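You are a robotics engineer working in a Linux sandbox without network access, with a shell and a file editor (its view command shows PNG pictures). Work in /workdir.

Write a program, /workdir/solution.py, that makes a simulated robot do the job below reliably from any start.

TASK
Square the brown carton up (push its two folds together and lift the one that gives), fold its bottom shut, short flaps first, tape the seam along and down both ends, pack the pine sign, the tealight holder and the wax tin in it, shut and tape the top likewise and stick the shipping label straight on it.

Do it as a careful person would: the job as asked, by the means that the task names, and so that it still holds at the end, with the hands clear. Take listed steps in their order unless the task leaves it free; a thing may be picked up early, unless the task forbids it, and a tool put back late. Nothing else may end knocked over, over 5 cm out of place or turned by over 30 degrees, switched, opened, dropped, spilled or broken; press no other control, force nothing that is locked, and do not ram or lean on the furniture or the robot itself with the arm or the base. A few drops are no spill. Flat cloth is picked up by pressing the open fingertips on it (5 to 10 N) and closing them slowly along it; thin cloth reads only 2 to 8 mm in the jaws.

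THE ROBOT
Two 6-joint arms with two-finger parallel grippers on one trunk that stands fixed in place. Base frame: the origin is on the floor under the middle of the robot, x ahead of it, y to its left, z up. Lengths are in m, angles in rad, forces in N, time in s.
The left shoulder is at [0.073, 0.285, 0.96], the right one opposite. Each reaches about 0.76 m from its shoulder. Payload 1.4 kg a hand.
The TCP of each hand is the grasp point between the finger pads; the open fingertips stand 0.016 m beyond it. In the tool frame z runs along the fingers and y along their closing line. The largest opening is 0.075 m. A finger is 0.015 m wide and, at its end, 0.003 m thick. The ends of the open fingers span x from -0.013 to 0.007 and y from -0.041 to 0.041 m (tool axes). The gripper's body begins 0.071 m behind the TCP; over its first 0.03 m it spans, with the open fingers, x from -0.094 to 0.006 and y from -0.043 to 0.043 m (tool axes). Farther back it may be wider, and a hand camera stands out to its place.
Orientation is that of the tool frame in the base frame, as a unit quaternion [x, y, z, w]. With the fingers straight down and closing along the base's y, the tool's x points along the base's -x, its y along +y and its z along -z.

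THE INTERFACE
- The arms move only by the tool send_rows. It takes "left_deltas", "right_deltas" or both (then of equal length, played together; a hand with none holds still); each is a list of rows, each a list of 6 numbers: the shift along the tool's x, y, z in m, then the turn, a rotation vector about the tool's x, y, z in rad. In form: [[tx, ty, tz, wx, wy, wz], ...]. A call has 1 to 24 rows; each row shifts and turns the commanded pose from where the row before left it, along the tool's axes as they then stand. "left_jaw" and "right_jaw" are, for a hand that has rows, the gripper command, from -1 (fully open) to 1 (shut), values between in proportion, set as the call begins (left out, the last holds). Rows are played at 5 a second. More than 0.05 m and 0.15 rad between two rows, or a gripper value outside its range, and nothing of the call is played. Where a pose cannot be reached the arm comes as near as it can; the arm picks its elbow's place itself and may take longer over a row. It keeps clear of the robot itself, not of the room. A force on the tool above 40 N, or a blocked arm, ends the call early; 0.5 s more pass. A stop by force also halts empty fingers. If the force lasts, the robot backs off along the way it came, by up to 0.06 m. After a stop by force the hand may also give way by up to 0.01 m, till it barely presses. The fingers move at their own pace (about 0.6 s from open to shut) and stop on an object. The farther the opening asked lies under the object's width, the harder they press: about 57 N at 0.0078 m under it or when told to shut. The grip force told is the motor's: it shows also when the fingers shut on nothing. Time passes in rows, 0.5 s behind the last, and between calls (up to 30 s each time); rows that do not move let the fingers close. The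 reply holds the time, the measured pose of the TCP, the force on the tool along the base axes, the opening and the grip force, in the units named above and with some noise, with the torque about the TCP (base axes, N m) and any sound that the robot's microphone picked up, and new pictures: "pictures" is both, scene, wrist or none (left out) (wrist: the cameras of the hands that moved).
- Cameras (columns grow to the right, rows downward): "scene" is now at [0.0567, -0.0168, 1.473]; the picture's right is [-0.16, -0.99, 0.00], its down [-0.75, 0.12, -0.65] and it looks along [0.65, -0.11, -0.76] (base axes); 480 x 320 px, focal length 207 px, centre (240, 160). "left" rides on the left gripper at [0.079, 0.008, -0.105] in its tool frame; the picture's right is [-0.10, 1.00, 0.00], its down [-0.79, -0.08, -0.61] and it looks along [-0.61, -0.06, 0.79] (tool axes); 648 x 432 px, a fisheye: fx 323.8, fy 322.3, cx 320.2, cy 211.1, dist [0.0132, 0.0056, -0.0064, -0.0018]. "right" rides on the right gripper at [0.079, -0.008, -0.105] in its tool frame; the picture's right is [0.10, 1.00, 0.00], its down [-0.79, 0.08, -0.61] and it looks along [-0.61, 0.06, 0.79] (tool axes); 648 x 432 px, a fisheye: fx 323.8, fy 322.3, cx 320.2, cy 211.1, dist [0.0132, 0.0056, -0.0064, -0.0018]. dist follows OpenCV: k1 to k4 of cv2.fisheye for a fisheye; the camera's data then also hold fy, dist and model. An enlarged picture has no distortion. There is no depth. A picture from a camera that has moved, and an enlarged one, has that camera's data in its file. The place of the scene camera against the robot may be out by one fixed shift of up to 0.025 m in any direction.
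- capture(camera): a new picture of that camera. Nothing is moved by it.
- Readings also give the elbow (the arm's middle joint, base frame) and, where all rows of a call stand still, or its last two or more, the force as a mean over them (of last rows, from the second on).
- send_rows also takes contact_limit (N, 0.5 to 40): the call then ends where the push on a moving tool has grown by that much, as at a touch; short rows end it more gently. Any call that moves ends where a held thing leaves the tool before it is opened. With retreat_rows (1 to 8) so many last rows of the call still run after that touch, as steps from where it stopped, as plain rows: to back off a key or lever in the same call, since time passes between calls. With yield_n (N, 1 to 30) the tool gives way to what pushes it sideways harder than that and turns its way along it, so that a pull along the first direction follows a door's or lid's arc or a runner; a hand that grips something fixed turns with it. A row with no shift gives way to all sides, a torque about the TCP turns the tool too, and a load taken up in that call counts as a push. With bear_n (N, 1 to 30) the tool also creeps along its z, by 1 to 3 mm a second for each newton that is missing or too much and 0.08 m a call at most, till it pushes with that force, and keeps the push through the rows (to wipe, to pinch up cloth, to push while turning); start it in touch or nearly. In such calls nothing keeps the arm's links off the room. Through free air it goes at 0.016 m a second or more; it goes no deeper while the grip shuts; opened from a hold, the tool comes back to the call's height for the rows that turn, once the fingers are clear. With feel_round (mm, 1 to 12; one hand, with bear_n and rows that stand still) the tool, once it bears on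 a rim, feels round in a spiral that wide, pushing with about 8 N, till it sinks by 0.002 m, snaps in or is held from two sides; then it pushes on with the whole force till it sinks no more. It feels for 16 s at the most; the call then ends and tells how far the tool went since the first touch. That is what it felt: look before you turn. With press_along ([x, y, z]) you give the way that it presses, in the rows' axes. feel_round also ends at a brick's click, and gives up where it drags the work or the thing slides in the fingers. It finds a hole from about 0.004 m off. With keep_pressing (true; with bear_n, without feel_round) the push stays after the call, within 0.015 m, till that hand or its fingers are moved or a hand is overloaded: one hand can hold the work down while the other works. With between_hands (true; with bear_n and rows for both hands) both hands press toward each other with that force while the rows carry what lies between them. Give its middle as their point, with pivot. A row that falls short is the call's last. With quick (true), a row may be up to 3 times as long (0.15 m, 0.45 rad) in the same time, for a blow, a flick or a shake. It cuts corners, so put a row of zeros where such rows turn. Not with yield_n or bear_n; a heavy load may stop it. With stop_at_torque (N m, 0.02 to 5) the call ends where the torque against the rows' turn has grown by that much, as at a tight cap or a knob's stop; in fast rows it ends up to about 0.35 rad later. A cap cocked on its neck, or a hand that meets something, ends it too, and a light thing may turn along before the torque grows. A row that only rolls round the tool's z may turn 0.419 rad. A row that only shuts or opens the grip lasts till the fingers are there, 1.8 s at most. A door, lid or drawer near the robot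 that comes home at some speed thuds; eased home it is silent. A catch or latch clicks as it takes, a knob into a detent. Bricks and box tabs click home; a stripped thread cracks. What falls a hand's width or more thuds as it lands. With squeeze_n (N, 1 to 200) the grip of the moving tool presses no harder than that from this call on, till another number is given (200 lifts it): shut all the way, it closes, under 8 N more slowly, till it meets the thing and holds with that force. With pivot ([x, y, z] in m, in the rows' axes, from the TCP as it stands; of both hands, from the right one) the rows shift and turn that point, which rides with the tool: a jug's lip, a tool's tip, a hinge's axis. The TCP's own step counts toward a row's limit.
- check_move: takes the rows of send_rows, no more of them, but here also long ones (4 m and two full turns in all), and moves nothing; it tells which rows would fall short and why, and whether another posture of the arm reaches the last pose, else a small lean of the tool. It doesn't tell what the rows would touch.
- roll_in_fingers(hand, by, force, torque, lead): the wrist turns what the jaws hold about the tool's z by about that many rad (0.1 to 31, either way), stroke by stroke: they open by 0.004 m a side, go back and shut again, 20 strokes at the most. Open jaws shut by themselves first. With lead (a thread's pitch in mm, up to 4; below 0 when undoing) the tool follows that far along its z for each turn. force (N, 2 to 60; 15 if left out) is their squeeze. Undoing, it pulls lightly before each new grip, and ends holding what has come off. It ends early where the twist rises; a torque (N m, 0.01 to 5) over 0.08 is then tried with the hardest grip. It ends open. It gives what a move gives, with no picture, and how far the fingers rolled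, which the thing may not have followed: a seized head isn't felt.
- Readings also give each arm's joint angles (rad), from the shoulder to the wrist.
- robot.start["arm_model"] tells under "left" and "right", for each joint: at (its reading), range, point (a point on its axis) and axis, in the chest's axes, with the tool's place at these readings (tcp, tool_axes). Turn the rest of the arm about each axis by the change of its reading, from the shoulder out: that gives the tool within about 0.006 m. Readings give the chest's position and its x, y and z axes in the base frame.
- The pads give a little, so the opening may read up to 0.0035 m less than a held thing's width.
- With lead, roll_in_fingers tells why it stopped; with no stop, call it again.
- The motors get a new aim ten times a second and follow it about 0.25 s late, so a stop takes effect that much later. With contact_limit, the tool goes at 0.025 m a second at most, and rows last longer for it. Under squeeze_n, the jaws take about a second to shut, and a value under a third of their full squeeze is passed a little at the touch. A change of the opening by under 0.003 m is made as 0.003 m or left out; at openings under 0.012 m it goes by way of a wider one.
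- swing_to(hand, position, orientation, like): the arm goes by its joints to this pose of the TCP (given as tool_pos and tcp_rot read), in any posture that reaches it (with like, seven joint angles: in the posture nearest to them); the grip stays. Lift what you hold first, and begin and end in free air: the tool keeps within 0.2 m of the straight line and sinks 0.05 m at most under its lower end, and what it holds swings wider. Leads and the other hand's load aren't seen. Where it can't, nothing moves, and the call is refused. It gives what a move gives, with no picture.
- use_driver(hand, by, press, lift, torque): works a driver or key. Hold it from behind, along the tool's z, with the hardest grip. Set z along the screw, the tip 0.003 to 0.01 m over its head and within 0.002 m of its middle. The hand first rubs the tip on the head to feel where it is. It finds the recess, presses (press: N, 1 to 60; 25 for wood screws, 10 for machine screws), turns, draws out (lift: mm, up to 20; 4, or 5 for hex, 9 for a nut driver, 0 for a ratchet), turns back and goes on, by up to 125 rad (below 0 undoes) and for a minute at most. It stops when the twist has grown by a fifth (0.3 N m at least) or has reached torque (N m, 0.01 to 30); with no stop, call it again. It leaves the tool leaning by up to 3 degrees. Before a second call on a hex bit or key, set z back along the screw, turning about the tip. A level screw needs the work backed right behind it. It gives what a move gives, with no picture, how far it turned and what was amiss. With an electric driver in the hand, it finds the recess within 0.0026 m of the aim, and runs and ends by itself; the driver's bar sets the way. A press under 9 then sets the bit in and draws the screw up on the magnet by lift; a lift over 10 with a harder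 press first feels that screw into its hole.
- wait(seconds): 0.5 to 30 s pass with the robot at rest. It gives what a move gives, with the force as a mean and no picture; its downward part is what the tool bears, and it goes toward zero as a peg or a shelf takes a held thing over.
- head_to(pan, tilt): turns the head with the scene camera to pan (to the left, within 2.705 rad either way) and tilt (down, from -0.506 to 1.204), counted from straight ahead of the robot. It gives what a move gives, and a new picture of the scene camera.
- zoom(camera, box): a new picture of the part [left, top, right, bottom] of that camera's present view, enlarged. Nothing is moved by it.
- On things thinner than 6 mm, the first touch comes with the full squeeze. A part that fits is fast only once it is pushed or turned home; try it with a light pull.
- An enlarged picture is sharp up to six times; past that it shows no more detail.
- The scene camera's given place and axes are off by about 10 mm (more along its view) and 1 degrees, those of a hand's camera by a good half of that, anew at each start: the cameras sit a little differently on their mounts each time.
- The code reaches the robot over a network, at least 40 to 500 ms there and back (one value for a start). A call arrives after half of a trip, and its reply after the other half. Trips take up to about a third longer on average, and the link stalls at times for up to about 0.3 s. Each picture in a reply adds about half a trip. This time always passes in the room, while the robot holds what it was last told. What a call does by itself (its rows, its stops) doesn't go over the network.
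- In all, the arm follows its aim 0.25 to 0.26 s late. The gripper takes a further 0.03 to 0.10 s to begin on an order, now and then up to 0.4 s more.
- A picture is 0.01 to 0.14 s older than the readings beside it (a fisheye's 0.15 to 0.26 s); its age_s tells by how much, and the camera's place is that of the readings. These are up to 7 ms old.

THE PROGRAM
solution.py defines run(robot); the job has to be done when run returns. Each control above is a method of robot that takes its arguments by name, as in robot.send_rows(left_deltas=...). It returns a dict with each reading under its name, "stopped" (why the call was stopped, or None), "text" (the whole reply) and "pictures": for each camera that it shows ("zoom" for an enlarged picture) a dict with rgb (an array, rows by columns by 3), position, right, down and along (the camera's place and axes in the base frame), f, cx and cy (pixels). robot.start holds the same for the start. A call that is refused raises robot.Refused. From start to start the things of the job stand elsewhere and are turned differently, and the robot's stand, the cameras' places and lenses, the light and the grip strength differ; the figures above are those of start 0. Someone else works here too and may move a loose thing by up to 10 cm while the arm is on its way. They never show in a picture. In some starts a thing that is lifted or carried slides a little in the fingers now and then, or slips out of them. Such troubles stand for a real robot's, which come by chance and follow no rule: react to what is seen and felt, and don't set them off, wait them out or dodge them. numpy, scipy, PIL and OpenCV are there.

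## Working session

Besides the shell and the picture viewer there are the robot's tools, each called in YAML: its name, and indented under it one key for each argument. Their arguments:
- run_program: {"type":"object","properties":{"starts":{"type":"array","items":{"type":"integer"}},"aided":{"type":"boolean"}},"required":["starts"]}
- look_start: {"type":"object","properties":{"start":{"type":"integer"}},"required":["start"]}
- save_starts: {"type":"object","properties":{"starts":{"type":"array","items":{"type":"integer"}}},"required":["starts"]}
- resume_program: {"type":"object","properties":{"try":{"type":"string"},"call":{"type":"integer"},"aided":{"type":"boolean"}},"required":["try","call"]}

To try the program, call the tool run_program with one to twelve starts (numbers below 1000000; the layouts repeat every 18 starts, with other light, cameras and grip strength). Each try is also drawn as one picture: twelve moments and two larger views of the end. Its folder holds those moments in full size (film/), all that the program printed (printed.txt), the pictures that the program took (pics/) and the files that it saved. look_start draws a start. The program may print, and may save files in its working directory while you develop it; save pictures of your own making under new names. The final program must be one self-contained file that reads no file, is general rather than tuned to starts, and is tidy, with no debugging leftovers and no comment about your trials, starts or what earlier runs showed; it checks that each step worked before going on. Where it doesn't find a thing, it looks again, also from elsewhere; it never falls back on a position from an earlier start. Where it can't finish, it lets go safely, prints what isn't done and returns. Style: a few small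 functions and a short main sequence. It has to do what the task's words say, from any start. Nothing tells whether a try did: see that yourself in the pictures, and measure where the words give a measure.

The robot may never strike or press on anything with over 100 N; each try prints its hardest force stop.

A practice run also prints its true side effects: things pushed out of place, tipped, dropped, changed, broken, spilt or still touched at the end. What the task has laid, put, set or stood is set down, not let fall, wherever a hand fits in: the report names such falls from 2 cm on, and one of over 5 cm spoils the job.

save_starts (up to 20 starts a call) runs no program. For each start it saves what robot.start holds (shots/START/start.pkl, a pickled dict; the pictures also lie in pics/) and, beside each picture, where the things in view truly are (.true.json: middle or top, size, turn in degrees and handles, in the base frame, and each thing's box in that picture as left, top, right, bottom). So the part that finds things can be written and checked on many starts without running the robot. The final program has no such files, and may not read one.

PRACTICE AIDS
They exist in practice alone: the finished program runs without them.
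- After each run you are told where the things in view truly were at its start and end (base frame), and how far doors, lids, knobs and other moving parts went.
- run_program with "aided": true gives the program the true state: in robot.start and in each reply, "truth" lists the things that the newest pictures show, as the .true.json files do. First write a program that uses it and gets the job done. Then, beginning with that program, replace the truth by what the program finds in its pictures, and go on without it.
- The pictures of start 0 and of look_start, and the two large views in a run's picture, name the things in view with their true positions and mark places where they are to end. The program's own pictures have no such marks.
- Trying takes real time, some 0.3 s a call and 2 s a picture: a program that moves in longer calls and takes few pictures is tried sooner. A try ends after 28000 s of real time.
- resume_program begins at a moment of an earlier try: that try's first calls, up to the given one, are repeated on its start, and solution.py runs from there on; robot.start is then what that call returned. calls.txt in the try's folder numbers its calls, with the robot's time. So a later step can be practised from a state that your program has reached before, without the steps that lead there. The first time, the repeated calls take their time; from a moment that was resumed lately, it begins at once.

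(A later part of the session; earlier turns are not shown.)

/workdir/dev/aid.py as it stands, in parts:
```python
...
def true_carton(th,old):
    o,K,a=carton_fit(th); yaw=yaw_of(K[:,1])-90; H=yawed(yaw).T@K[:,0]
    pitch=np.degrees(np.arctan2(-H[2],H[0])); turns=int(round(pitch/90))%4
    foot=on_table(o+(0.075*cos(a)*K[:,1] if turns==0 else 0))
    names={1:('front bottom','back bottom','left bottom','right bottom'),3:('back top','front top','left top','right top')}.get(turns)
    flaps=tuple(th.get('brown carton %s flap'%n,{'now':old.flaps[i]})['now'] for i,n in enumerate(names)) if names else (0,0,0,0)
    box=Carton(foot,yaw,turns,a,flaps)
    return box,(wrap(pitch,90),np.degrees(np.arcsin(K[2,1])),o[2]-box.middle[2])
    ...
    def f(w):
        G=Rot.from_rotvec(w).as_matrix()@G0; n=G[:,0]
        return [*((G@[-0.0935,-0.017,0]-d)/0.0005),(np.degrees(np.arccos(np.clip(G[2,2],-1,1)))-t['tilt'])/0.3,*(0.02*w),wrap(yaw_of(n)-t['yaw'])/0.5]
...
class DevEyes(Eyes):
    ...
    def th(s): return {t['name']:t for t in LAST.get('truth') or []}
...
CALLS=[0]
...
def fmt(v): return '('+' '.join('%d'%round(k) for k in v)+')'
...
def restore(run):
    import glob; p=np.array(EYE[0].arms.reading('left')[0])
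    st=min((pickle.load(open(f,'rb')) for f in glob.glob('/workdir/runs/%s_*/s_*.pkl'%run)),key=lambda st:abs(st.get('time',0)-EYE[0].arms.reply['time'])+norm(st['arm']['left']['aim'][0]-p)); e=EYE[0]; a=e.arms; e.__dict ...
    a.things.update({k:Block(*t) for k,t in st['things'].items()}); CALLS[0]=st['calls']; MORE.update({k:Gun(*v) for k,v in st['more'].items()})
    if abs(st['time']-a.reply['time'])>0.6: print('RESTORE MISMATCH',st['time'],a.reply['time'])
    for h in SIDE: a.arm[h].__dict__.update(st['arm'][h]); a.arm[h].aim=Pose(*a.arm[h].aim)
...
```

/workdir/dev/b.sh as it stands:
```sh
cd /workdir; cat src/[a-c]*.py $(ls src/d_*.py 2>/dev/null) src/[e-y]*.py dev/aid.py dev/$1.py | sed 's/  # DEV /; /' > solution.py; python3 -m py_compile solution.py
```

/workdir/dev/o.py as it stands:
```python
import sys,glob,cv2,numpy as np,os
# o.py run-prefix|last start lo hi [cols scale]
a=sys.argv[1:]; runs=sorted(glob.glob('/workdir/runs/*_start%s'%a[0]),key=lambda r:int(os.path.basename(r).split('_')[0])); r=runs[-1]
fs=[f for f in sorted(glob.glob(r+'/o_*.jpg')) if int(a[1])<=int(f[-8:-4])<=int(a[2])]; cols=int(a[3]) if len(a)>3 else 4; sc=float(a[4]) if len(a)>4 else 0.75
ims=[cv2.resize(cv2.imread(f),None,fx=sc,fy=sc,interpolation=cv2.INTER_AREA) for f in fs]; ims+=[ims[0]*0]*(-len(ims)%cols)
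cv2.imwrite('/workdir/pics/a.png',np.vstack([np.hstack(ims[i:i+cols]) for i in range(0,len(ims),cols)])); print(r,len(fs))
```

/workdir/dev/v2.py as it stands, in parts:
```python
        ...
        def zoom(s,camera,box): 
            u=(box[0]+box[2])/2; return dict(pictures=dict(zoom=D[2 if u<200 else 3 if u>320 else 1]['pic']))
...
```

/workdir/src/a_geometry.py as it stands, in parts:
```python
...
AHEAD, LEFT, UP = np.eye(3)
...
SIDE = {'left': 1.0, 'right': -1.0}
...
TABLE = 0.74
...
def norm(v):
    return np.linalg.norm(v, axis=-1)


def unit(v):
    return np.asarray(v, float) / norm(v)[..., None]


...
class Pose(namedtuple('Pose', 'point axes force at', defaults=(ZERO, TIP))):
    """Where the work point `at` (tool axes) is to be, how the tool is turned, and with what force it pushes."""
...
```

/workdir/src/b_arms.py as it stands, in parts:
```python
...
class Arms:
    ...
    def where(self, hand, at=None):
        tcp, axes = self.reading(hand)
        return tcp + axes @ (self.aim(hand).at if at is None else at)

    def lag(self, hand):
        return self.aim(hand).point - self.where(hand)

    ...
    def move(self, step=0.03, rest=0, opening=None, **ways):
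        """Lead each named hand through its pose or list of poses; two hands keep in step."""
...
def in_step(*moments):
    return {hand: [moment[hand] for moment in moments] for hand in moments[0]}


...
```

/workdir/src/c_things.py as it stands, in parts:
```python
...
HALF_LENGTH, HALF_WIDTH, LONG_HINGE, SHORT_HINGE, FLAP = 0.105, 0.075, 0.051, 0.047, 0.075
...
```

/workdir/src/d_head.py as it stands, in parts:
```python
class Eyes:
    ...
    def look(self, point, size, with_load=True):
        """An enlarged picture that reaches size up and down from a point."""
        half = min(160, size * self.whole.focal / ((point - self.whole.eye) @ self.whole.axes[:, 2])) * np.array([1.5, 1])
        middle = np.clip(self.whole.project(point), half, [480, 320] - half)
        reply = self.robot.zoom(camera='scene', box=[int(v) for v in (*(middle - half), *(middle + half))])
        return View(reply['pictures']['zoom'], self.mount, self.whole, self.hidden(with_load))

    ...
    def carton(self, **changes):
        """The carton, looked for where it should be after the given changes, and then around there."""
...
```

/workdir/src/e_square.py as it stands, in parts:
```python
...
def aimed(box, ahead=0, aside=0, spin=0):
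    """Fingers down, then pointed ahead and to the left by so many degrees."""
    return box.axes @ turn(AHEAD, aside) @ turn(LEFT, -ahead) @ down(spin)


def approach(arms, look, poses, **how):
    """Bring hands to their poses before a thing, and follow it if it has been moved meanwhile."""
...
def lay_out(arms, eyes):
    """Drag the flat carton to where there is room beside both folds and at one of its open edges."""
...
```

```bash
cd /workdir; ls runs/011_start10; cat runs/011_start10/printed.txt | head -20; cat dev/e3.py | tail -n +12; for r in runs/00[5-9]_* runs/010_*; do echo "== $r"; head -c 700 $r/printed.txt; done
```

```text
calls.txt
film
film.png
pics
printed.txt
solution.py
(5, 45) [0.4078 0.1373] [(2, 782), (6, 782), (8, 783), (10, 784), (14, 787), (16, 789), (21, 798)] [17.8]
(20, 45) [0.4088 0.1401] [(4, 779), (6, 782), (10, 782), (5, 800)] [17.2]
(5, 35) [0.4069 0.1276] [(4, 779), (7, 780), (10, 782), (13, 784), (17, 786), (20, 788), (24, 794)] [17.1]
(20, 35) [0.407  0.1254] [(6, 782), (9, 784), (11, 788), (15, 791), (17, 796)] [20.5]
(20, 55) [0.409 0.12 ] [(0, 796)] [3.4]
(30, 40) [0.408  0.0996] [(1, 784), (2, 789)] [3.4]
(15, 40) [0.4089 0.0724] [(3, 785), (2, 790)] [3.5]
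(20, 25) [0.4139 0.0531] [(5, 779), (8, 782), (11, 784), (14, 785), (15, 787), (19, 790), (21, 793), (23, 797)] [15.3]
    t=look(); Y=rot([0,0,1],t['yaw']+90); s=Y[:,1]; c=np.array([*t['top'][:2],Z])+Y[:,0]*0.045
    A=c+0.105*s; C=c-0.255*s
    RL=Y@rot([1,0,0],-tl)@DOWN; RR=Y@rot([1,0,0],tr)@DOWN
    L=lambda d,z=0: tip(A+d*s+z*up,RL)
    Q=lambda d,z=0: tip(C-d*s+z*up,RR)
    g.go(left=L(0.012,0.04),right=Q(0.01,0.04),jaw=1,rest=4)
    g.go(left=(*L(0.012),-3*up),right=(*Q(0.01),-3*up),step=0.008,rest=2)
    g.go(left=(*L(0.003),-6*s-4*up),right=(*Q(0.003),7*s-2*up),step=0.005,rest=1)
    out=[]
    for F in (7,10,13,16,19,22,25,28):
        r=g.go(left=(*L(0.003),-0.85*F*s-4*up),right=(*Q(0.003,0.025),F*s+2*up),step=0.005,rest=2)
        out.append((round(abs(g.last['right_force'][1])),round(g.pose('right')[0][2]*1000)))
        if len(out)>1 and out[-1][1]>out[-2][1]+4: break
        if max(np.linalg.norm(g.pose(h)[0]-g.aim[h][0]) for h in SIDE)>0.03: break
    print(out); look()
    def arc(a,rr=0.138,o=0.006):
        a=np.radians(a); return tip(c-0.105*s+rr*(-np.cos(a)*s+np.sin(a)*up)+o*(-np.sin(a)*s-np.cos(a)*up)+0.003*up,RR)
    for a in (25,45,65,80,90):
        g.go(left=(*L(0.003),-2*s-4*up),right=(*arc(a),3*s),step=0.006,rest=2); g.show('left'); g.show('right'); look(a)
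    for a in (75,60,45,30):
        g.go(left=(*L(0.003),-4*up),right=arc(a),step=0.006,rest=2); g.show('right'); look(a)
== runs/005_start1
(array([-0.5179,  0.6107,  1.9392, -0.9791, -1.0529, -0.9273]), np.float64(0.4831434461250417))
 left t 6.2 pos [ 0.4023 -0.0771  0.9834] err [2.3 2.9 3.4] [ 0.4 -0.   1.6] F [-5.4, 4.1, 2.1] gap 0.075
(array([-0.5984,  0.4405,  2.1856, -1.0554, -0.9724,  0.6435]), np.float64(0.48064297810217305))
 left t 10.5 pos [ 0.4012 -0.0805  0.9651] err [  1.2  -0.5 -14.9] [ 1.3  2.8 -0.7] F [6.9, -3.7, -3.8] gap 0.075
(array([-0.5984,  0.4405,  2.1856, -1.0554, -0.9724,  0.6435]), np.float64(0.48064297810217305))
 left t 12.6 pos [ 0.4009 -0.0803  0.966 ] err [  0.9  -0.3 -14. ] [ 1.3  2.2 -0.7] F [6.9, -4.1, -3.4] gap 0.0
(array([-0.5179,  0.6107,  1.9392, -0.9791, -1.0529, -0.9273]), np.float64(0.4== runs/006_start1
 l t 2.1 pos [0.417 0.189 0.892] err [-10  13  -4] [3.5 2.7 3.3] F [-8  2 -1] gap 0.075
 r t 3.3 pos [ 0.415 -0.238  0.895] err [-12  -2   0] [-1.5  0.6  3. ] F [-8  0 -2] gap 0.075
 l t 5.1 pos [0.427 0.175 0.784] err [ 0  4 -1] [ 1.1 -0.   0.6] F [0 2 3] gap 0.0
 r t 5.1 pos [ 0.424 -0.232  0.784] err [-3 -1 -1] [-0.9  0.3  0.2] F [ 1 -1  2] gap 0.0
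 l t 7.0 pos [0.428 0.174 0.76 ] err [1 3 8] [ 1.  -0.4  0.6] F [0 2 8] gap 0.0
 r t 7.0 pos [ 0.426 -0.232  0.756] err [-1 -1  4] [-0.8  0.1  0.2] F [1 0 6] gap 0.0
   TRUE  in[0.385, 0.045, 0.818] y-90 rw=2 lw=2 rbf=0 bw=178 lbf=0 ltf=0 bbf=0 btf=0 fbf=0
 l t 9.5 pos [0.43  0.15  0.755] err [3 5 1] [ 1.1 -0.8  0.1] F [-8  3  3] gap 0.0
 r t 9== runs/007_start1
 l t 7.0 pos [0.429 0.168 0.756] err [2 2 3] [ 0.9 -0.8  0.4] F [1 1 3] gap 0.0
 r t 7.0 pos [ 0.426 -0.229  0.756] err [-2 -1  4] [-0.7  0.2  0. ] F [ 1 -1  6] gap 0.0
 l t 9.0 pos [0.428 0.142 0.76 ] err [ 1 -9  3] [-1.8 -0.7 -0.4] F [-9  8  3] gap 0.0
 r t 9.0 pos [ 0.424 -0.216  0.759] err [-3  5  2] [1.1 0.4 0.3] F [-2 -4 -1] gap 0.0
   TRUE 5 in[0.385, 0.041, 0.819] y-90 lw=2 rw=2 bw=178 rbf=-0 lbf=0 ltf=0 bbf=0 fbf=0 ftf=0 btf=0
 l t 11.0 pos [0.429 0.139 0.76 ] err [  2 -12   3] [-2.2 -0.8 -0.4] F [-9 15  3] gap 0.0
 r t 11.0 pos [ 0.425 -0.214  0.759] err [-2  7  2] [1.6 0.4 0.4] F [ -6 -12  -1] gap 0.0
   TRUE 12 in[0.385, 0.042, 0.819] y-90 lw=2 rw=2 bw=178 rbf=-0 lbf=0 ltf=0 bbf=== runs/008_start1
(array([-0.6418,  0.1339,  2.5652, -0.0687,  0.3505, -0.5493]), np.float64(0.48879138194460703))
TEXT ["left hand out of reach, approached as far as the arm can: row 4 (row 4: the arm would meet the robot's body; short by 0.012 m and 0.0 rad)"]
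 l t 4.1 pos [0.317 0.153 0.808] err [-3  3  8] [ 0.6  1.5 -0. ] F [1 1 3] gap 0.075
(array([-0.5747,  0.0945,  2.6168, -0.1011,  0.3171, -0.4878]), np.float64(0.4372006423162538))
 l t 5.6 pos [0.321 0.17  0.81 ] err [ 1  0 10] [0.1 0.1 0. ] F [ 4 -5 -1] gap 0.075
(array([-1.0106,  0.5333,  1.9476,  0.3046,  0.5074, -0.9173]), np.float64(1.0286030980799497))
 l t 8.4 pos [ 0.322 -0.02   0.814] err [ 2  0 14] [-0.1  0.1 -0. ] F [-2  7  2] gap 0.075
(a== runs/009_start0
   start [('back wall', 178.0), ('left wall', 2.0)] {'name': 'brown carton inside', 'top': [0.386, -0.092, 0.818], 'size': [0.198, 0.138], 'yaw': -93.0}
 l t 10.6 pos [0.428 0.008 0.76 ] err [ -5 -11   4] [-2.8  0.3 -1.1] F [-10  28   3] gap 0.0
 r t 10.6 pos [ 0.412 -0.347  0.756] err [-2 10  0] [2.7 0.2 0.3] F [  2 -24  -1] gap 0.0
 l t 13.2 pos [0.428 0.008 0.758] err [ -6 -11   2] [-2.7  0.4 -1.1] F [-11  27   3] gap 0.0
 r t 13.2 pos [ 0.417 -0.346  0.788] err [ 3 11  7] [ 3.2 -0.4  0.2] F [ -1 -23  -2] gap 0.0
   (20, 20) [('left wall', 2.0), ('back wall', 178.0)] {'name': 'brown carton inside', 'top': [0.388, -0.087, 0.827], 'size': [0.198, 0.138], 'yaw': -92.0}
   start [('left wall'== runs/010_start0
(20, 6, 20, 0) [178.0] [(9, 781), (12, 784), (16, 785), (19, 786), (24, 788), (27, 790)] [2.0] 0.0032 0.0
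(20, 0, 35, 0) [2.0] [(7, 781), (11, 783), (15, 787), (20, 794)] [14.6] 0.0 0.0
(30, 0, 30, 0) [2.0] [(7, 780), (10, 784), (15, 785), (19, 787), (22, 787), (26, 789)] [2.0] 0.0 0.0
(40, 0, 10, 0) [2.0] [(8, 780), (11, 782), (16, 784), (19, 785), (24, 787), (26, 788)] [2.0] 0.0 0.0
(20, 6, 20, 19) [2.0] [(1, 793), (1, 800), (2, 809)] [2.0] 0.006 0.019
(10, 0, 30, 11) [2.0] [(1, 795), (3, 803), (2, 814)] [178.0] 0.0 0.0111
(30, 3, 30, 11) [178.0] [(1, 795), (0, 806)] [2.0] 0.0041 0.0111
(40, 0, 30, 0) [2.0] [(1, 792), (3, 802)] [178.0] 0.0 0.0
(20, 10, 20, 0) [178.0] [(0, 788), (1, 797), (
```

```bash
cd /workdir; sed -n '/^def run/,$p' runs/011_start10/solution.py; sed -n '/^def run/,$p' runs/010_start0/solution.py | tail -22; cat runs/010_start0/printed.txt; cat runs/013_start10/printed.txt | cut -c1-220
```

```text
def run(robot):
    g=Rig(robot)
    pic=robot.head_to(pan=0.1,tilt=1.1)['pictures']['scene']
    def look():
        r=zoom(robot,'scene',pic,[0.40,0.07,0.80],75)
        th={t['name']:t for t in r['truth']}
        return th['brown carton inside'],[t['now'] for n,t in th.items() if 'wall' in n][:1]
    Z=0.741; up=np.array([0,0,1.])
    g.swing('right',*tip([0.38,-0.16,0.88],DOWN))
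    g.swing('left',*tip([0.40,0.15,0.88],DOWN))
    g.go(left=tip([0.40,0.17,0.76],DOWN),rest=1)
    g.go(left=(*tip([0.40,0.17,0.748],DOWN),-6*up),step=0.005,rest=1)
    g.go(left=(*tip([0.40,0.11,0.748],DOWN),-6*up),step=0.01,rest=1)
    g.go(left=tip([0.40,0.11,0.80],DOWN))
    for tl,gl,tr,gr in ((5,0,45,0),(20,0,45,0),(5,0,35,0),(20,0,35,0),(20,0,55,0),(30,0,40,0),(15,0,40,0),(20,0,25,0)):
        t,a=look(); Y=rot([0,0,1],t['yaw']+90); s=Y[:,1]; c=np.array([*t['top'][:2],Z])+Y[:,0]*0.045
        A=c+0.105*s; C=c-0.255*s
        RL=Y@rot([1,0,0],-tl)@DOWN; RR=Y@rot([1,0,0],tr)@DOWN
        al=(-0.003,gl/2000,0.016); ar=(-0.003,-gr/2000,0.016)
        L=lambda d,z=0: tip(A+(d+gl/1000)*s+z*up,RL,al)
        Q=lambda d,z=0: tip(C-(d+gr/1000)*s+z*up,RR,ar)
        g.go(left=L(0.012,0.04),right=Q(0.01,0.04),jaw={'left':1-gl/37.5,'right':1-gr/37.5},rest=4)
        g.go(left=(*L(0.012),-3*up),right=(*Q(0.01),-3*up),step=0.008,rest=2)
        g.go(left=(*L(0.003),-7*s-4*up),right=(*Q(0.003),7*s-2*up),step=0.005,rest=1)
        out=[]
        for F in (7,10,13,16,19,22,25,28):
            r=g.go(left=(*L(0.003),-F*s-4*up),right=(*Q(0.003,0.025),F*s+2*up),step=0.005,rest=2)
            out.append((round(abs(g.last['right_force'][1])),round(g.pose('right')[0][2]*1000)))
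            if len(out)>1 and out[-1][1]>out[-2][1]+4: break
            if max(np.linalg.norm(g.pose(h)[0]-g.aim[h][0]) for h in SIDE)>0.03: break
        print((tl,tr),c[:2],out,look()[1])
        r=robot.capture(camera='right'); zoom(robot,'right',r['pictures']['right'],tip(g.pose('right')[0],g.pose('right')[1],(0,0,-0.016))[0],40)
        g.go(left=(*L(0.003),-3*up),right=(*Q(0.003),-up),step=0.005,rest=1)
        g.go(left=L(0.012,0.04),right=Q(0.01,0.04))
        return th['brown carton inside'],[t['now'] for n,t in th.items() if 'wall' in n][:1]
    Z=0.741
    g.swing('left',*tip([0.43,0.04,0.88],DOWN))
    g.swing('right',*tip([0.42,-0.35,0.88],DOWN))
    for tl,gl,tr,gr in ((20,6,20,0),(20,0,35,0),(30,0,30,0),(40,0,10,0),(20,6,20,19),(10,0,30,11),(30,3,30,11),(40,0,30,0),(20,10,20,0),(50,0,20,0)):
        t,a=look(); Y=rot([0,0,1],t['yaw']+90); s=Y[:,1]; c=np.array([*t['top'][:2],Z])+Y[:,0]*0.045
        A=c+0.105*s; C=c-0.255*s; up=np.array([0,0,1.])
        RL=Y@rot([1,0,0],-tl)@DOWN; RR=Y@rot([1,0,0],tr)@DOWN
        al=(-0.003,gl/2000,0.016); ar=(-0.003,-gr/2000,0.016)
        L=lambda d,z=0: tip(A+(d+gl/1000)*s+z*up,RL,al)
        Q=lambda d,z=0: tip(C-(d+gr/1000)*s+z*up,RR,ar)
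        g.go(left=L(0.012,0.04),right=Q(0.01,0.04),jaw={'left':1-gl/37.5,'right':1-gr/37.5},rest=4)
        g.go(left=(*L(0.012),-3*up),right=(*Q(0.01),-3*up),step=0.008,rest=2)
        g.go(left=(*L(0.003),-9*s-4*up),right=(*Q(0.003),9*s-up),step=0.005,rest=1)
        out=[]
        for F in (9,13,17,21,25,29):
            g.go(left=(*L(0.003),-F*s-4*up),right=(*Q(0.003,0.025),F*s+2*up),step=0.005,rest=2)
            out.append((round(abs(g.last['right_force'][1])),round(g.pose('right')[0][2]*1000)))
            if out[-1][1]>out[0][1]+9: break
        print((tl,gl,tr,gr),a,out,look()[1],g.last['left_finger_gap'],g.last['right_finger_gap'])
        g.go(left=(*L(0.003),-3*up),right=(*Q(0.003),-up),step=0.005,rest=1)
        g.go(left=L(0.012,0.04),right=Q(0.01,0.04))
(20, 6, 20, 0) [178.0] [(9, 781), (12, 784), (16, 785), (19, 786), (24, 788), (27, 790)] [2.0] 0.0032 0.0
(20, 0, 35, 0) [2.0] [(7, 781), (11, 783), (15, 787), (20, 794)] [14.6] 0.0 0.0
(30, 0, 30, 0) [2.0] [(7, 780), (10, 784), (15, 785), (19, 787), (22, 787), (26, 789)] [2.0] 0.0 0.0
(40, 0, 10, 0) [2.0] [(8, 780), (11, 782), (16, 784), (19, 785), (24, 787), (26, 788)] [2.0] 0.0 0.0
(20, 6, 20, 19) [2.0] [(1, 793), (1, 800), (2, 809)] [2.0] 0.006 0.019
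(10, 0, 30, 11) [2.0] [(1, 795), (3, 803), (2, 814)] [178.0] 0.0 0.0111
(30, 3, 30, 11) [178.0] [(1, 795), (0, 806)] [2.0] 0.0041 0.0111
(40, 0, 30, 0) [2.0] [(1, 792), (3, 802)] [178.0] 0.0 0.0
(20, 10, 20, 0) [178.0] [(0, 788), (1, 797), (4, 806)] [178.0] 0.0102 0.0
TEXT ['right hand out of reach, approached as far as the arm can: row 1 (row 1: joint 4 at its end (1 is at the shoulder); short by 0.011 m and 0.052 rad)']
TEXT ['right hand out of reach, approached as far as the arm can: row 2 (row 2: joint 4 at its end (1 is at the shoulder); short by 0.01 m and 0.052 rad)']
TEXT ['right hand out of reach, approached as far as the arm can: row 2 (row 2: joint 4 at its end (1 is at the shoulder); short by 0.01 m and 0.052 rad)']
TEXT ['right hand out of reach, approached as far as the arm can: row 2 (row 2: joint 4 at its end (1 is at the shoulder); short by 0.01 m and 0.052 rad)']
TEXT ['right hand out of reach, approached as far as the arm can: row 2 (row 2: joint 4 at its end (1 is at the shoulder); short by 0.01 m and 0.052 rad)']
(50, 0, 20, 0) [178.0] [(8, 790), (8, 790), (8, 792), (8, 795), (8, 798), (7, 802)] [178.0] 0.0 0.0
load 12 12 [(10, 0, -10, -11, 2.0), (18, 0, -17, -19, 2.0), (18, 0.02, -17, -16, 2.0), (18, 0.04, -16, -16, 2.0), (24, 0.04, -22, -23, 2.0), (24, 0.06, -21, -23, 2.0)] [[-5, -12, -2], [14, 11, 14]]
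load 20 12 [(10, 0, -10, -10, 2.0), (18, 0, -17, -18, 2.0), (18, 0.02, -18, -17, 2.0), (18, 0.04, -18, -17, 2.0), (24, 0.04, -22, -22, 2.0), (24, 0.06, -24, -24, 2.0)] [[-6, -11, -2], [19, 14, 18]]
load 20 25 [(10, 0, -9, -10, 2.0), (18, 0, -16, -17, 2.0), (18, 0.02, -17, -17, 2.0), (18, 0.04, -16, -17, 2.0), (24, 0.04, -23, -23, 2.0), (24, 0.06, -21, -25, 2.0)] [[-8, -13, -1], [22, 13, 23]]
load 20 35 [(10, 0, -10, -10, 2.0), (18, 0, -19, -18, 2.0), (18, 0.02, -17, -17, 2.0), (18, 0.04, -16, -17, 2.0), (24, 0.04, -23, -22, 2.0), (24, 0.06, -24, -24, 2.0)] [[-8, -13, 0], [21, 12, 23]]
load 12 35 [(10, 0, -9, -9, 2.0), (18, 0, -16, -16, 2.0), (18, 0.02, -15, -13, 2.0), (18, 0.04, -14, -15, 2.0), (24, 0.04, -22, -20, 2.0), (24, 0.06, -21, -24, 2.0)] [[-5, -10, -2], [14, 16, 25]]
load 25 45 [(10, 0, -10, -12, 2.0), (18, 0, -15, -18, 2.0), (18, 0.02, -16, -17, 2.0), (18, 0.04, -16, -18, 2.0), (24, 0.04, -22, -24, 2.0), (24, 0.06, -7, -8, 2.1)] [[-15, -56, 10], [-6, 56, 63]]
load 25 0 [(10, 0, -10, -12, 2.0), (18, 0, -18, -17, 2.0), (18, 0.02, -18, -16, 2.0), (18, 0.04, -17, -16, 2.0), (24, 0.04, -24, -21, 2.0), (24, 0.06, -23, -22, 2.0)] [[-7, -12, -2], [16, 17, 17]]
load 5 5 [(10, 0, -9, -13, 2.0), (18, 0, -16, -19, 2.0), (18, 0.02, -17, -16, 2.0), (18, 0.04, -18, -17, 2.0), (24, 0.04, -22, -22, 2.0), (24, 0.06, -22, -20, 2.0)] [[-1, -8, -2], [9, 19, 18]]
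roll 20 25 [(10, 0, -9, -11, 2.0), (18, 0, -16, -18, 2.0), (18, 0.02, -17, -17, 2.0), (18, 0.04, -17, -18, 2.0), (24, 0.04, -21, -23, 2.0), (24, 0.06, -22, -25, 2.0)] [[-4, -12, -2], [13, 15, 15]]
roll 20 12 [(10, 0, -10, -12, 2.0), (18, 0, -17, -20, 2.0), (18, 0.02, -16, -18, 2.0), (18, 0.04, -16, -20, 2.0), (24, 0.04, -21, -25, 2.0), (24, 0.06, -21, -26, 2.0)] [[-7, -13, 0], [17, 18, 29]]
lift 20 35 [(10, 0.02, -10, -9, 2.0), (18, 0.02, -16, -16, 2.0), (18, 0.02, -17, -15, 2.0), (18, 0.04, -16, -16, 2.0), (24, 0.04, -21, -23, 2.0), (24, 0.06, -22, -23, 2.0)] [[-2, -15, 0], [12, 15, 28]]
TEXT ['stops so far: 1, the hardest at 40 N', 'stopped in row 4 (right hand): the force on the tool passed its limit at 40 N (the readings are from after the stop); the commanded pose is now the measured one']
STOP stopped in row 4 (right hand): the force on the tool passed its limit at 40 N (the readings are from after the stop); the commanded pose is now the measured one
lift 20 45 [(10, 0.02, -9, -8, 2.0), (18, 0.02, -16, -16, 2.0), (18, 0.02, -16, -17, 2.0), (18, 0.04, -15, -17, 2.0), (24, 0.04, -22, -22, 2.0), (24, 0.06, -1, 0, 2.0)] [[0, 0, 0], [0, 0, 0]]
TEXT ['stops so far: 1, the hardest at 40 N']
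TEXT ['stops so far: 1, the hardest at 40 N']
TEXT ['stops so far: 1, the hardest at 40 N']
```

```bash
cd /workdir; grep -n ">\|saved\|site" runs/083_start4/printed.txt | head; grep -n ">\|saved\|site" runs/083_start11/printed.txt | head -20;  grep -n ">\|saved\|site" runs/077_start14/printed.txt | head -20; ls runs/011_start10/pics | head -30
```

```text
6:site [ 0.441 -0.01 ] stand [0.406 0.252] -80 edge 0.298 flat [ 0.448 -0.01 ]
7:  31 #20 > pick_gun
8:  47 #26 > put_gun
10:  70 #35 saved a
11:  70 #36 > lay_out
13:  89 #45 > loosen
5:site [0.378 0.03 ] stand [0.372 0.261] -70 edge 0.246 flat [0.406 0.06 ]
6:  26 #20 > pick_gun
7:  39 #26 > put_gun
8:  60 #35 saved a
9:  60 #36 > lay_out
11:  74 #44 > loosen
14: 106 #62 > push_folds
19: 147 #80 > press_over
21: 172 #89 saved b
22: 172 #90 > slide
24: 188 #100 > tip
4:site [ 0.35 -0.01] stand [0.258 0.145] -80 edge 0.194 flat [0.325 0.005]
5:  29 #20 > pick_gun
6:  44 #26 > put_gun
7:  64 #34 saved a
8:  64 #35 > lay_out
9:  64 #35 > loosen
000_left.json
000_left.png
000_right.json
000_right.png
000_scene.json
000_scene.png
001_scene.json
001_scene.png
009_zoom.json
009_zoom.png
023_zoom.json
023_zoom.png
024_right.json
024_right.png
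025_zoom.json
025_zoom.png
029_zoom.json
029_zoom.png
039_zoom.json
039_zoom.png
040_right.json
040_right.png
041_zoom.json
041_zoom.png
045_zoom.json
045_zoom.png
058_zoom.json
058_zoom.png
059_right.json
059_right.png
```

View /workdir/runs/011_start10/pics/025_zoom.png

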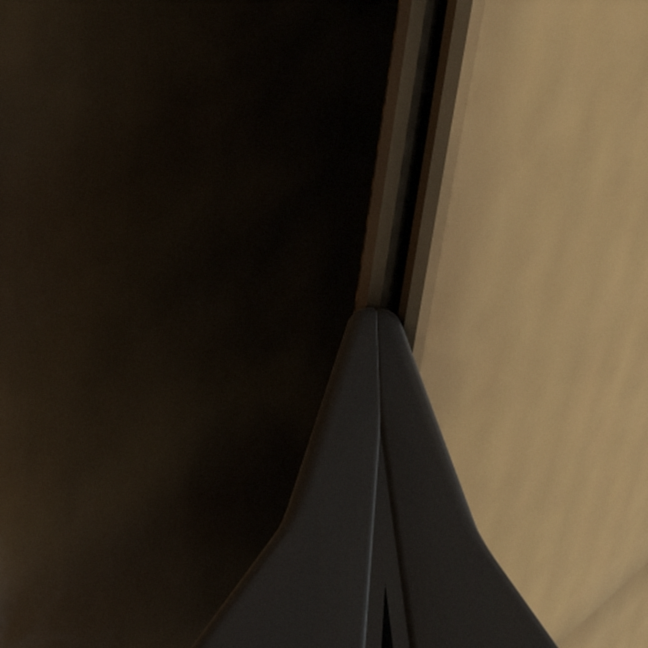

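```bash
cd /workdir; cat > dev/m2.py <<'E'
def wrist(arms,hand,tag):
    r=arms.robot.zoom(camera=hand,box=[285,165,375,225] if hand=='left' else [265,165,355,225]); im=cv2.resize(r['pictures']['zoom']['rgb'],(480,320),interpolation=cv2.INTER_AREA)
    im=(255*(im/255)**0.6).astype(np.uint8); cv2.putText(im,'%d %s %s'%(CALLS[0],hand,tag),(4,14),0,0.5,(255,255,0),1); cv2.imwrite('o_%04d.jpg'%CALLS[0],im[...,::-1])
def true_skew(eyes):
    eyes.look(eyes.box.middle,0.19); return true_carton(eyes.th(),eyes.box)[0].skew
def try_push(arms,eyes,tl,tr,hl,hr,ahead,pics=False):
    def hands(box,force=0.0,out=0.0,lh=0.0,rh=0.0,press=0.0):
        A,C=box.foot+HALF_LENGTH*box.along,box.foot-0.255*box.along; way=unit(C+max(0,rh-0.004)*UP-A)
        return dict(left=Pose(A+(0.003+out)*box.along+(floor['left']+lh)*UP,aimed(box,ahead,-tl),force*way-press*UP),
                    right=Pose(C-(0.003+out)*box.along+(floor['right']+rh)*UP,aimed(box,ahead,tr),-force*way))
    floor=dict.fromkeys(SIDE,0.0)
    box=approach(arms,eyes.carton,lambda box:hands(box,0,0.014,0.03,0.03),opening=0)
    arms.move(step=0.005,rest=1,**hands(box,0,0.014,-0.006,-0.006))
    floor={h:arms.where(h)[2]-TABLE for h in SIDE}
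    arms.move(step=0.005,rest=1,**in_step(hands(box,0,0.014,0.003,0.003),hands(box,0,-0.003,0.002,0.002),hands(box,0,-0.003,hl,hr)))
    arms.move(step=0.005,rest=1,**hands(box,8,0,hl,hr)); out=[[round(1000*(arms.where(h)[2]-TABLE-floor[h]),1) for h in SIDE]]
    arms.move(step=0.006,rest=1,**hands(box,8,0,hl,0.02))
    for F in (14,20,26):
        arms.move(step=0.006,rest=2,**hands(box,F,0,hl,0.02)); a=true_skew(eyes); out.append((F,round(a),[int(1000*(arms.where(h)[2]-TABLE-floor[h])) for h in SIDE]))
        if pics and F==14: wrist(arms,'left',tl); wrist(arms,'right',tr)
        if a>6 or max(norm(arms.lag(h)) for h in SIDE)>0.03: break
    print((tl,tr,hl,hr),out,[fmt(1000*arms.lag(h)) for h in SIDE])
    arms.move(step=0.01,**in_step(hands(box,6,0,hl,0.02),hands(box,4,0,hl,0.004),hands(box,0,0.014,0.005,0.005),hands(box,0,0.014,0.03,0.03)))
    return a>6
def main(arms,eyes):
    restore('083')
    for v in ((30,30,-0.002,-0.002),(38,38,-0.002,-0.002),(22,30,-0.002,-0.002),(30,45,-0.002,-0.002),(5,45,-0.002,-0.002),(22,22,0.002,0.002),(30,30,0.002,0.002)):
        if try_push(arms,eyes,*v,15,True): break
E
sh dev/b.sh m2
```

```text
(no output)
```

resume_program:
  try: "083_start4"
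  call: 45
  aided: true

```text
start 4: the program ran to its end; ended at 228 s after 85 calls; force stops 0; side effects: none; picture: runs/084_start4/film.png
truly, at the start (base frame, m): pine sign middle [0.517, -0.491, 0.764], turned -33.0 degrees; brown carton inside top [0.453, -0.12, 0.818], turned -94.0 degrees; tealight holder middle [0.49, -0.618, 0.775], turned -39.0 degrees; wax tin middle [0.409, -0.562, 0.769], turned -35.0 degrees; shipping label middle [0.588, 0.34, 0.83], turned -95.0 degrees; brown carton left bottom flap middle [0.415, -0.087, 0.748], turned to 0.0 degrees (shut 90.0, open 0.0); brown carton front bottom flap middle [0.409, -0.117, 0.742], turned to 0.0 degrees (shut 90.0, open 0.0); brown carton left wall middle [0.499, -0.093, 0.748], turned to 2.0 degrees (shut 90.0, open 0.0); brown carton back bottom flap middle [0.399, -0.266, 0.751], turned to 0.0 degrees (shut 90.0, open 0.0); red work board middle [0.477, -0.548, 0.747], turned -35.0 degrees; brown carton right bottom flap middle [0.4, -0.297, 0.744], turned to -0.0 degrees (shut 90.0, open 0.0); brown carton left top flap middle [0.584, -0.099, 0.748], turned to 0.0 degrees (shut 90.0, open 0.0); brown carton back wall middle [0.487, -0.272, 0.751], turned to 178.0 degrees (shut 90.0, open 0.0); red tape gun middle [0.504, 0.207, 0.784], turned -5.0 degrees; black work board middle [0.516, 0.274, 0.747], turned -95.0 degrees
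truly, at the end (base frame, m): pine sign middle [0.517, -0.491, 0.764], turned -33.0 degrees; brown carton inside top [0.4, 0.041, 0.818], turned -96.0 degrees; tealight holder middle [0.49, -0.618, 0.775], turned -39.0 degrees; wax tin middle [0.409, -0.562, 0.769], turned -35.0 degrees; shipping label middle [0.588, 0.341, 0.83], turned -96.0 degrees; brown carton left wall middle [0.448, 0.067, 0.748], turned to 2.0 degrees (shut 90.0, open 0.0); brown carton right wall middle [0.427, -0.142, 0.744], turned to 2.0 degrees (shut 90.0, open 0.0); brown carton left bottom flap middle [0.363, 0.075, 0.748], turned to 0.0 degrees (shut 90.0, open 0.0); brown carton right bottom flap middle [0.342, -0.134, 0.744], turned to -0.0 degrees (shut 90.0, open 0.0); brown carton back wall middle [0.43, -0.112, 0.751], turned to 178.0 degrees (shut 90.0, open 0.0); brown carton left top flap middle [0.532, 0.059, 0.748], turned to 0.0 degrees (shut 90.0, open 0.0); black work board middle [0.516, 0.276, 0.747], turned -96.0 degrees; brown carton back bottom flap middle [0.341, -0.103, 0.751], turned to 0.1 degrees (shut 90.0, open 0.0); brown carton front bottom flap middle [0.356, 0.046, 0.742], turned to 0.1 degrees (shut 90.0, open 0.0); brown carton back top flap middle [0.518, -0.121, 0.751], turned to 0.1 degrees (shut 90.0, open 0.0); red tape gun middle [0.435, 0.41, 0.784], turned -78.0 degrees
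truly, parts that move: brown carton left bottom flap turns from 90 (shut) to 0 (open) degrees: 0 at the start, 0 to 0 on the way, 0 at the end; brown carton front bottom flap turns from 90 (shut) to 0 (open) degrees: 0 at the start, 0 to 0.1 on the way, 0.1 at the end; brown carton left wall turns from 90 (shut) to 0 (open) degrees: 2 at the start, 2 to 2 on the way, 2 at the end; brown carton back bottom flap turns from 90 (shut) to 0 (open) degrees: 0 at the start, 0 to 0.1 on the way, 0.1 at the end; brown carton right bottom flap turns from 90 (shut) to 0 (open) degrees: -0 at the start, -0 to -0 on the way, -0 at the end; brown carton left top flap turns from 90 (shut) to 0 (open) degrees: 0 at the start, 0 to 0 on the way, 0 at the end; brown carton back wall turns from 90 (shut) to 0 (open) degrees: 178 at the start, 178 to 178 on the way, 178 at the end; brown carton back top flap turns from 90 (shut) to 0 (open) degrees: 0 at the start, 0 to 0.1 on the way, 0.1 at the end
  89 #46 BOX 0 (0.450 -0.006) y-1 a2
(30, 30, -0.002, -0.002) [[np.float64(15.8), np.float64(9.3)], (14, 2, [28, 35])] ['(9 53 -31)', '(16 -49 -16)']
 108 #58 BOX 0 (0.451 0.017) y-2 a2
(38, 38, -0.002, -0.002) [[np.float64(8.8), np.float64(8.4)], (14, 2, [19, 34])] ['(24 44 -21)', '(16 -44 -14)']
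 128 #70 BOX 0 (0.450 0.031) y-4 a2
(22, 30, -0.002, -0.002) [[np.float64(11.6), np.float64(2.9)], (14, 2, [22, 17])] ['(12 62 -25)', '(4 -10 3)']
(30, 45, -0.002, -0.002) [[np.float64(9.8), np.float64(2.4)], (14, 2, [20, 16])] ['(21 51 -23)', '(6 -9 3)']
(5, 45, -0.002, -0.002) [[np.float64(5.5), np.float64(2.5)], (14, 2, [11, 20])] ['(4 72 -14)', '(1 -8 0)']
(22, 22, 0.002, 0.002) [[np.float64(11.4), np.float64(4.7)], (14, 2, [23, 16])] ['(14 60 -22)', '(0 -10 3)']
(30, 30, 0.002, 0.002) [[np.float64(12.3), np.float64(4.9)], (14, 2, [23, 19])] ['(21 53 -21)', '(3 -9 1)']
```

```bash
cd /workdir; python3 dev/o.py 4 47 80 4 0.7; grep -n "def go" -A32 dev/lib0.py | head -70
```

```text
/workdir/runs/084_start4 11
```

View /workdir/pics/a.png

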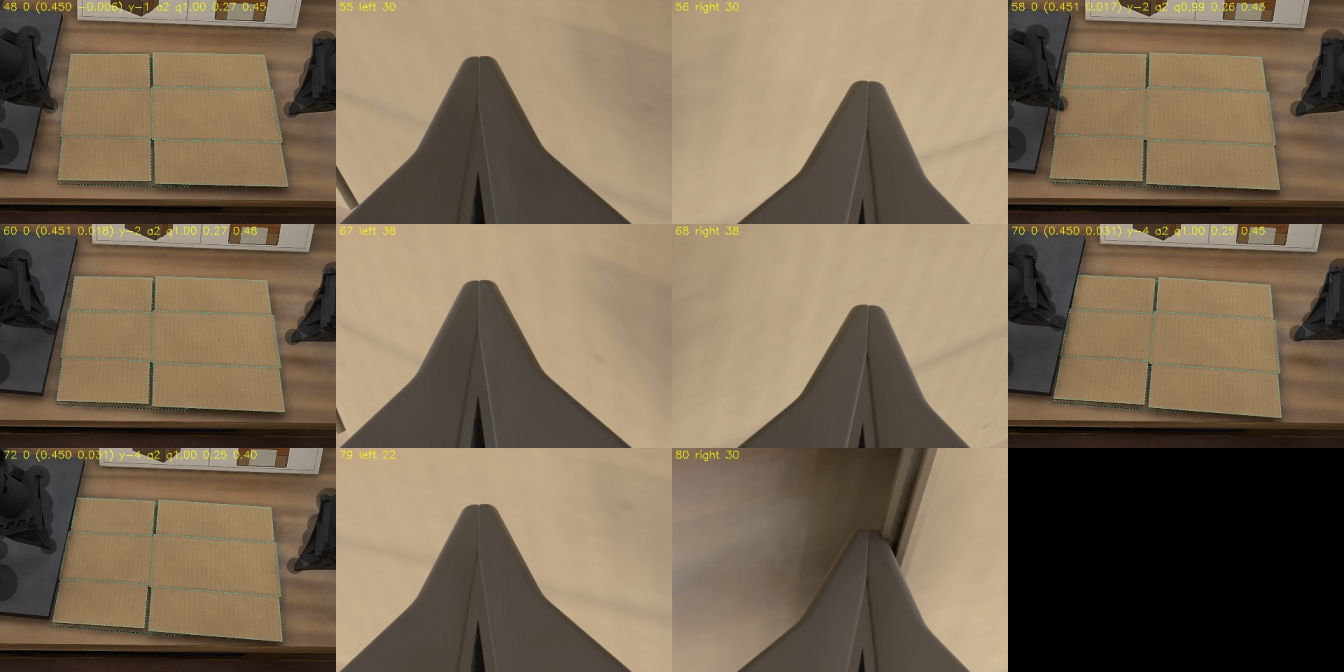

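```bash
cd /workdir; python3 - <<'E'
s=open('dev/m2.py').read()
a=s.index('def try_push')
s=s[:a]+'''def try_push(arms,eyes,tl,tr,ahead,lift=0.02,pics=False):
    def hands(box,force=0.0,out=0.0,lh=0.0,rh=0.0,pl=0.0,pr=0.0):
        A,C=box.foot+HALF_LENGTH*box.along,box.foot-0.255*box.along; way=unit(C+rh*UP-A)
        return dict(left=Pose(A+(0.003+out)*box.along+(floor['left']+lh)*UP,aimed(box,ahead,-tl),force*way-pl*UP),
                    right=Pose(C-(0.003+out)*box.along+(floor['right']+rh)*UP,aimed(box,ahead,tr),-force*way-pr*UP))
    def state(): return ' '.join('%s%s'%(fmt(-1000*arms.lag(h)[1:]),fmt(arms.reply[h+'_force'][1:])) for h in SIDE)
    floor=dict.fromkeys(SIDE,0.0); lay_out(arms,eyes)
    box=approach(arms,eyes.carton,lambda box:hands(box,0,0.012,0.03,0.03),opening=0)
    arms.move(step=0.005,rest=1,**hands(box,0,0.012,-0.006,-0.006))
    floor={h:arms.where(h)[2]-TABLE for h in SIDE}
    arms.move(step=0.005,rest=1,**in_step(hands(box,0,0.012,0.003,0.003),hands(box,0,-0.001,0.001,0.001),hands(box,0,-0.001,0,0,2,2))); out=[state()]
    arms.move(step=0.005,rest=1,**hands(box,9,0,0,0,4,3)); out+=[state()]
    arms.move(step=0.006,rest=1,**hands(box,9,0,0,lift,4,0)); out+=[state()]
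    for F in (15,21,27):
        arms.move(step=0.006,rest=2,**hands(box,F,0,0,lift,2+0.25*F,0)); a=true_skew(eyes); out.append('F%d a%.0f %s'%(F,a,state()))
        if pics and F==15: wrist(arms,'left',tl); wrist(arms,'right',tr)
        if a>6 or max(norm(arms.lag(h)) for h in SIDE)>0.035: break
    print((tl,tr),' | '.join(out))
    arms.move(step=0.01,**in_step(hands(box,6,0,0,lift,3),hands(box,4,0,0,0.004,2),hands(box,0,0.014,0.005,0.005),hands(box,0,0.014,0.03,0.03)))
    eyes.carton()
    return a>6
def main(arms,eyes):
    restore('083')
    for v in ((30,30),(20,35),(35,38),(20,45),(5,45)):
        if try_push(arms,eyes,*v,15,0.02,True): break
'''
open('dev/m2.py','w').write(s)
E
sh dev/b.sh m2
```

```text
(no output)
```

resume_program:
  try: "083_start4"
  call: 45
  aided: true

```text
start 4: the program ran to its end; ended at 168 s after 52 calls; force stops 0; side effects: order carton is still touched; picture: runs/085_start4/film.png
truly, at the start (base frame, m): pine sign middle [0.517, -0.491, 0.764], turned -33.0 degrees; brown carton inside top [0.453, -0.12, 0.818], turned -94.0 degrees; tealight holder middle [0.49, -0.618, 0.775], turned -39.0 degrees; wax tin middle [0.409, -0.562, 0.769], turned -35.0 degrees; shipping label middle [0.588, 0.34, 0.83], turned -95.0 degrees; brown carton left bottom flap middle [0.415, -0.087, 0.748], turned to 0.0 degrees (shut 90.0, open 0.0); brown carton front bottom flap middle [0.409, -0.117, 0.742], turned to 0.0 degrees (shut 90.0, open 0.0); brown carton left wall middle [0.499, -0.093, 0.748], turned to 2.0 degrees (shut 90.0, open 0.0); brown carton back bottom flap middle [0.399, -0.266, 0.751], turned to 0.0 degrees (shut 90.0, open 0.0); red work board middle [0.477, -0.548, 0.747],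 turned -35.0 degrees; brown carton right bottom flap middle [0.4, -0.297, 0.744], turned to -0.0 degrees (shut 90.0, open 0.0); brown carton left top flap middle [0.584, -0.099, 0.748], turned to 0.0 degrees (shut 90.0, open 0.0); brown carton back wall middle [0.487, -0.272, 0.751], turned to 178.0 degrees (shut 90.0, open 0.0); red tape gun middle [0.504, 0.207, 0.784], turned -5.0 degrees; black work board middle [0.516, 0.274, 0.747], turned -95.0 degrees
truly, at the end (base frame, m): brown carton middle [0.439, 0.0, 0.76], turned -93.0 degrees; pine sign middle [0.517, -0.491, 0.764], turned -33.0 degrees; brown carton inside top [0.394, -0.005, 0.836], turned -93.0 degrees; tealight holder middle [0.49, -0.618, 0.775], turned -39.0 degrees; wax tin middle [0.409, -0.562, 0.769], turned -35.0 degrees; shipping label middle [0.588, 0.34, 0.83], turned -95.0 degrees; brown carton left wall middle [0.44, 0.029, 0.769], turned to 2.0 degrees (shut 90.0, open 0.0); brown carton left bottom flap middle [0.355, 0.033, 0.769], turned to 0.0 degrees (shut 90.0, open 0.0); brown carton right wall middle [0.431, -0.18, 0.746], turned to 2.0 degrees (shut 90.0, open 0.0); brown carton left top flap middle [0.525, 0.025, 0.769], turned to 0.0 degrees (shut 90.0, open 0.0); brown carton front bottom flap middle [0.35, 0.004, 0.76], turned to 0.1 degrees (shut 90.0, open 0.0); brown carton back wall middle [0.432, -0.15, 0.755], turned to 178.0 degrees (shut 90.0, open 0.0); brown carton front top flap middle [0.527, -0.004, 0.76], turned to 0.3 degrees (shut 90.0, open 0.0); brown carton right bottom flap middle [0.346, -0.176, 0.746], turned to 0.0 degrees (shut 90.0, open 0.0); brown carton back top flap middle [0.521, -0.154, 0.755], turned to 0.0 degrees (shut 90.0, open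 0.0); brown carton back bottom flap middle [0.343, -0.146, 0.755], turned to 0.0 degrees (shut 90.0, open 0.0)
truly, parts that move: brown carton left bottom flap turns from 90 (shut) to 0 (open) degrees: 0 at the start, 0 to 0 on the way, 0 at the end; brown carton front bottom flap turns from 90 (shut) to 0 (open) degrees: 0 at the start, 0 to 0.1 on the way, 0.1 at the end; brown carton left wall turns from 90 (shut) to 0 (open) degrees: 2 at the start, 2 to 6.9 on the way, 2 at the end; brown carton back bottom flap turns from 90 (shut) to 0 (open) degrees: 0 at the start, 0 to 0 on the way, 0 at the end; brown carton right bottom flap turns from 90 (shut) to 0 (open) degrees: -0 at the start, -0 to -0 on the way, 0 at the end; brown carton left top flap turns from 90 (shut) to 0 (open) degrees: 0 at the start, 0 to 0 on the way, 0 at the end; brown carton back wall turns from 90 (shut) to 0 (open) degrees: 178 at the start, 173.1 to 178 on the way, 178 at the end; brown carton back top flap turns from 90 (shut) to 0 (open) degrees: 0 at the start, 0 to 0 on the way, 0 at the end
  89 #45 > lay_out
  89 #46 BOX 0 (0.450 -0.006) y-1 a2
(30, 30) (5 1)(2 4) (-10 0)(-7 6) | (-11 5)(5 4) (0 1)(-7 4) | (-10 3)(6 4) (1 -4)(-5 -6) | F15 a2 (-12 4)(11 4) (3 -3)(-12 -4) | F21 a2 (-13 4)(15 6) (5 -2)(-18 -4) | F27 a2 (-15 4)(21 6) (7 -2)(-22 -3)
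 114 #62 BOX 0 (0.447 -0.010) y-1 a2
 114 #62 > lay_out
(20, 35) (3 0)(4 6) (-10 0)(-8 7) | (-15 3)(5 5) (-3 0)(-10 7) | (-12 3)(6 4) (1 -8)(-8 -4) | F15 a2 (-14 4)(11 5) (2 -7)(-12 -5) | F21 a2 (-16 4)(18 6) (4 -6)(-19 -4) | F27 a2 (-18 5)(21 7) (6 -5)(-23 -4)
 139 #79 BOX 0 (0.449 -0.016) y0 a2
 139 #79 > lay_out
(35, 38) (3 0)(3 4) (-4 0)(-7 5) | (-10 1)(5 4) (2 1)(-8 5) | (-10 1)(5 4) (3 -8)(-7 -6) | F15 a2 (-11 2)(11 4) (4 -6)(-13 -5) | F21 a2 (-13 2)(16 6) (6 -5)(-18 -4) | F27 a7 (-14 3)(21 6) (9 -4)(-23 -3)
 164 #96 BOX 0 (0.450 -0.002) y-5 a2 TRUE 0 (0.439 -0.001) y-3 a2 OFF 0 5
```

```bash
cd /workdir; python3 - <<'E'
import glob,cv2,numpy as np
fs=sorted(glob.glob('runs/085_start4/o_*.jpg')); print([f[-8:-4] for f in fs])
sel=[f for f in fs if int(f[-8:-4]) in (55,56,72,73,89,90)]
ims=[cv2.imread(f) for f in sel]
cv2.imwrite('pics/a.png',np.vstack([np.hstack(ims[0::2]),np.hstack(ims[1::2])]))
E
```

```text
['0046', '0048', '0055', '0056', '0062', '0063', '0065', '0072', '0073', '0079', '0080', '0082', '0089', '0090', '0096']
```

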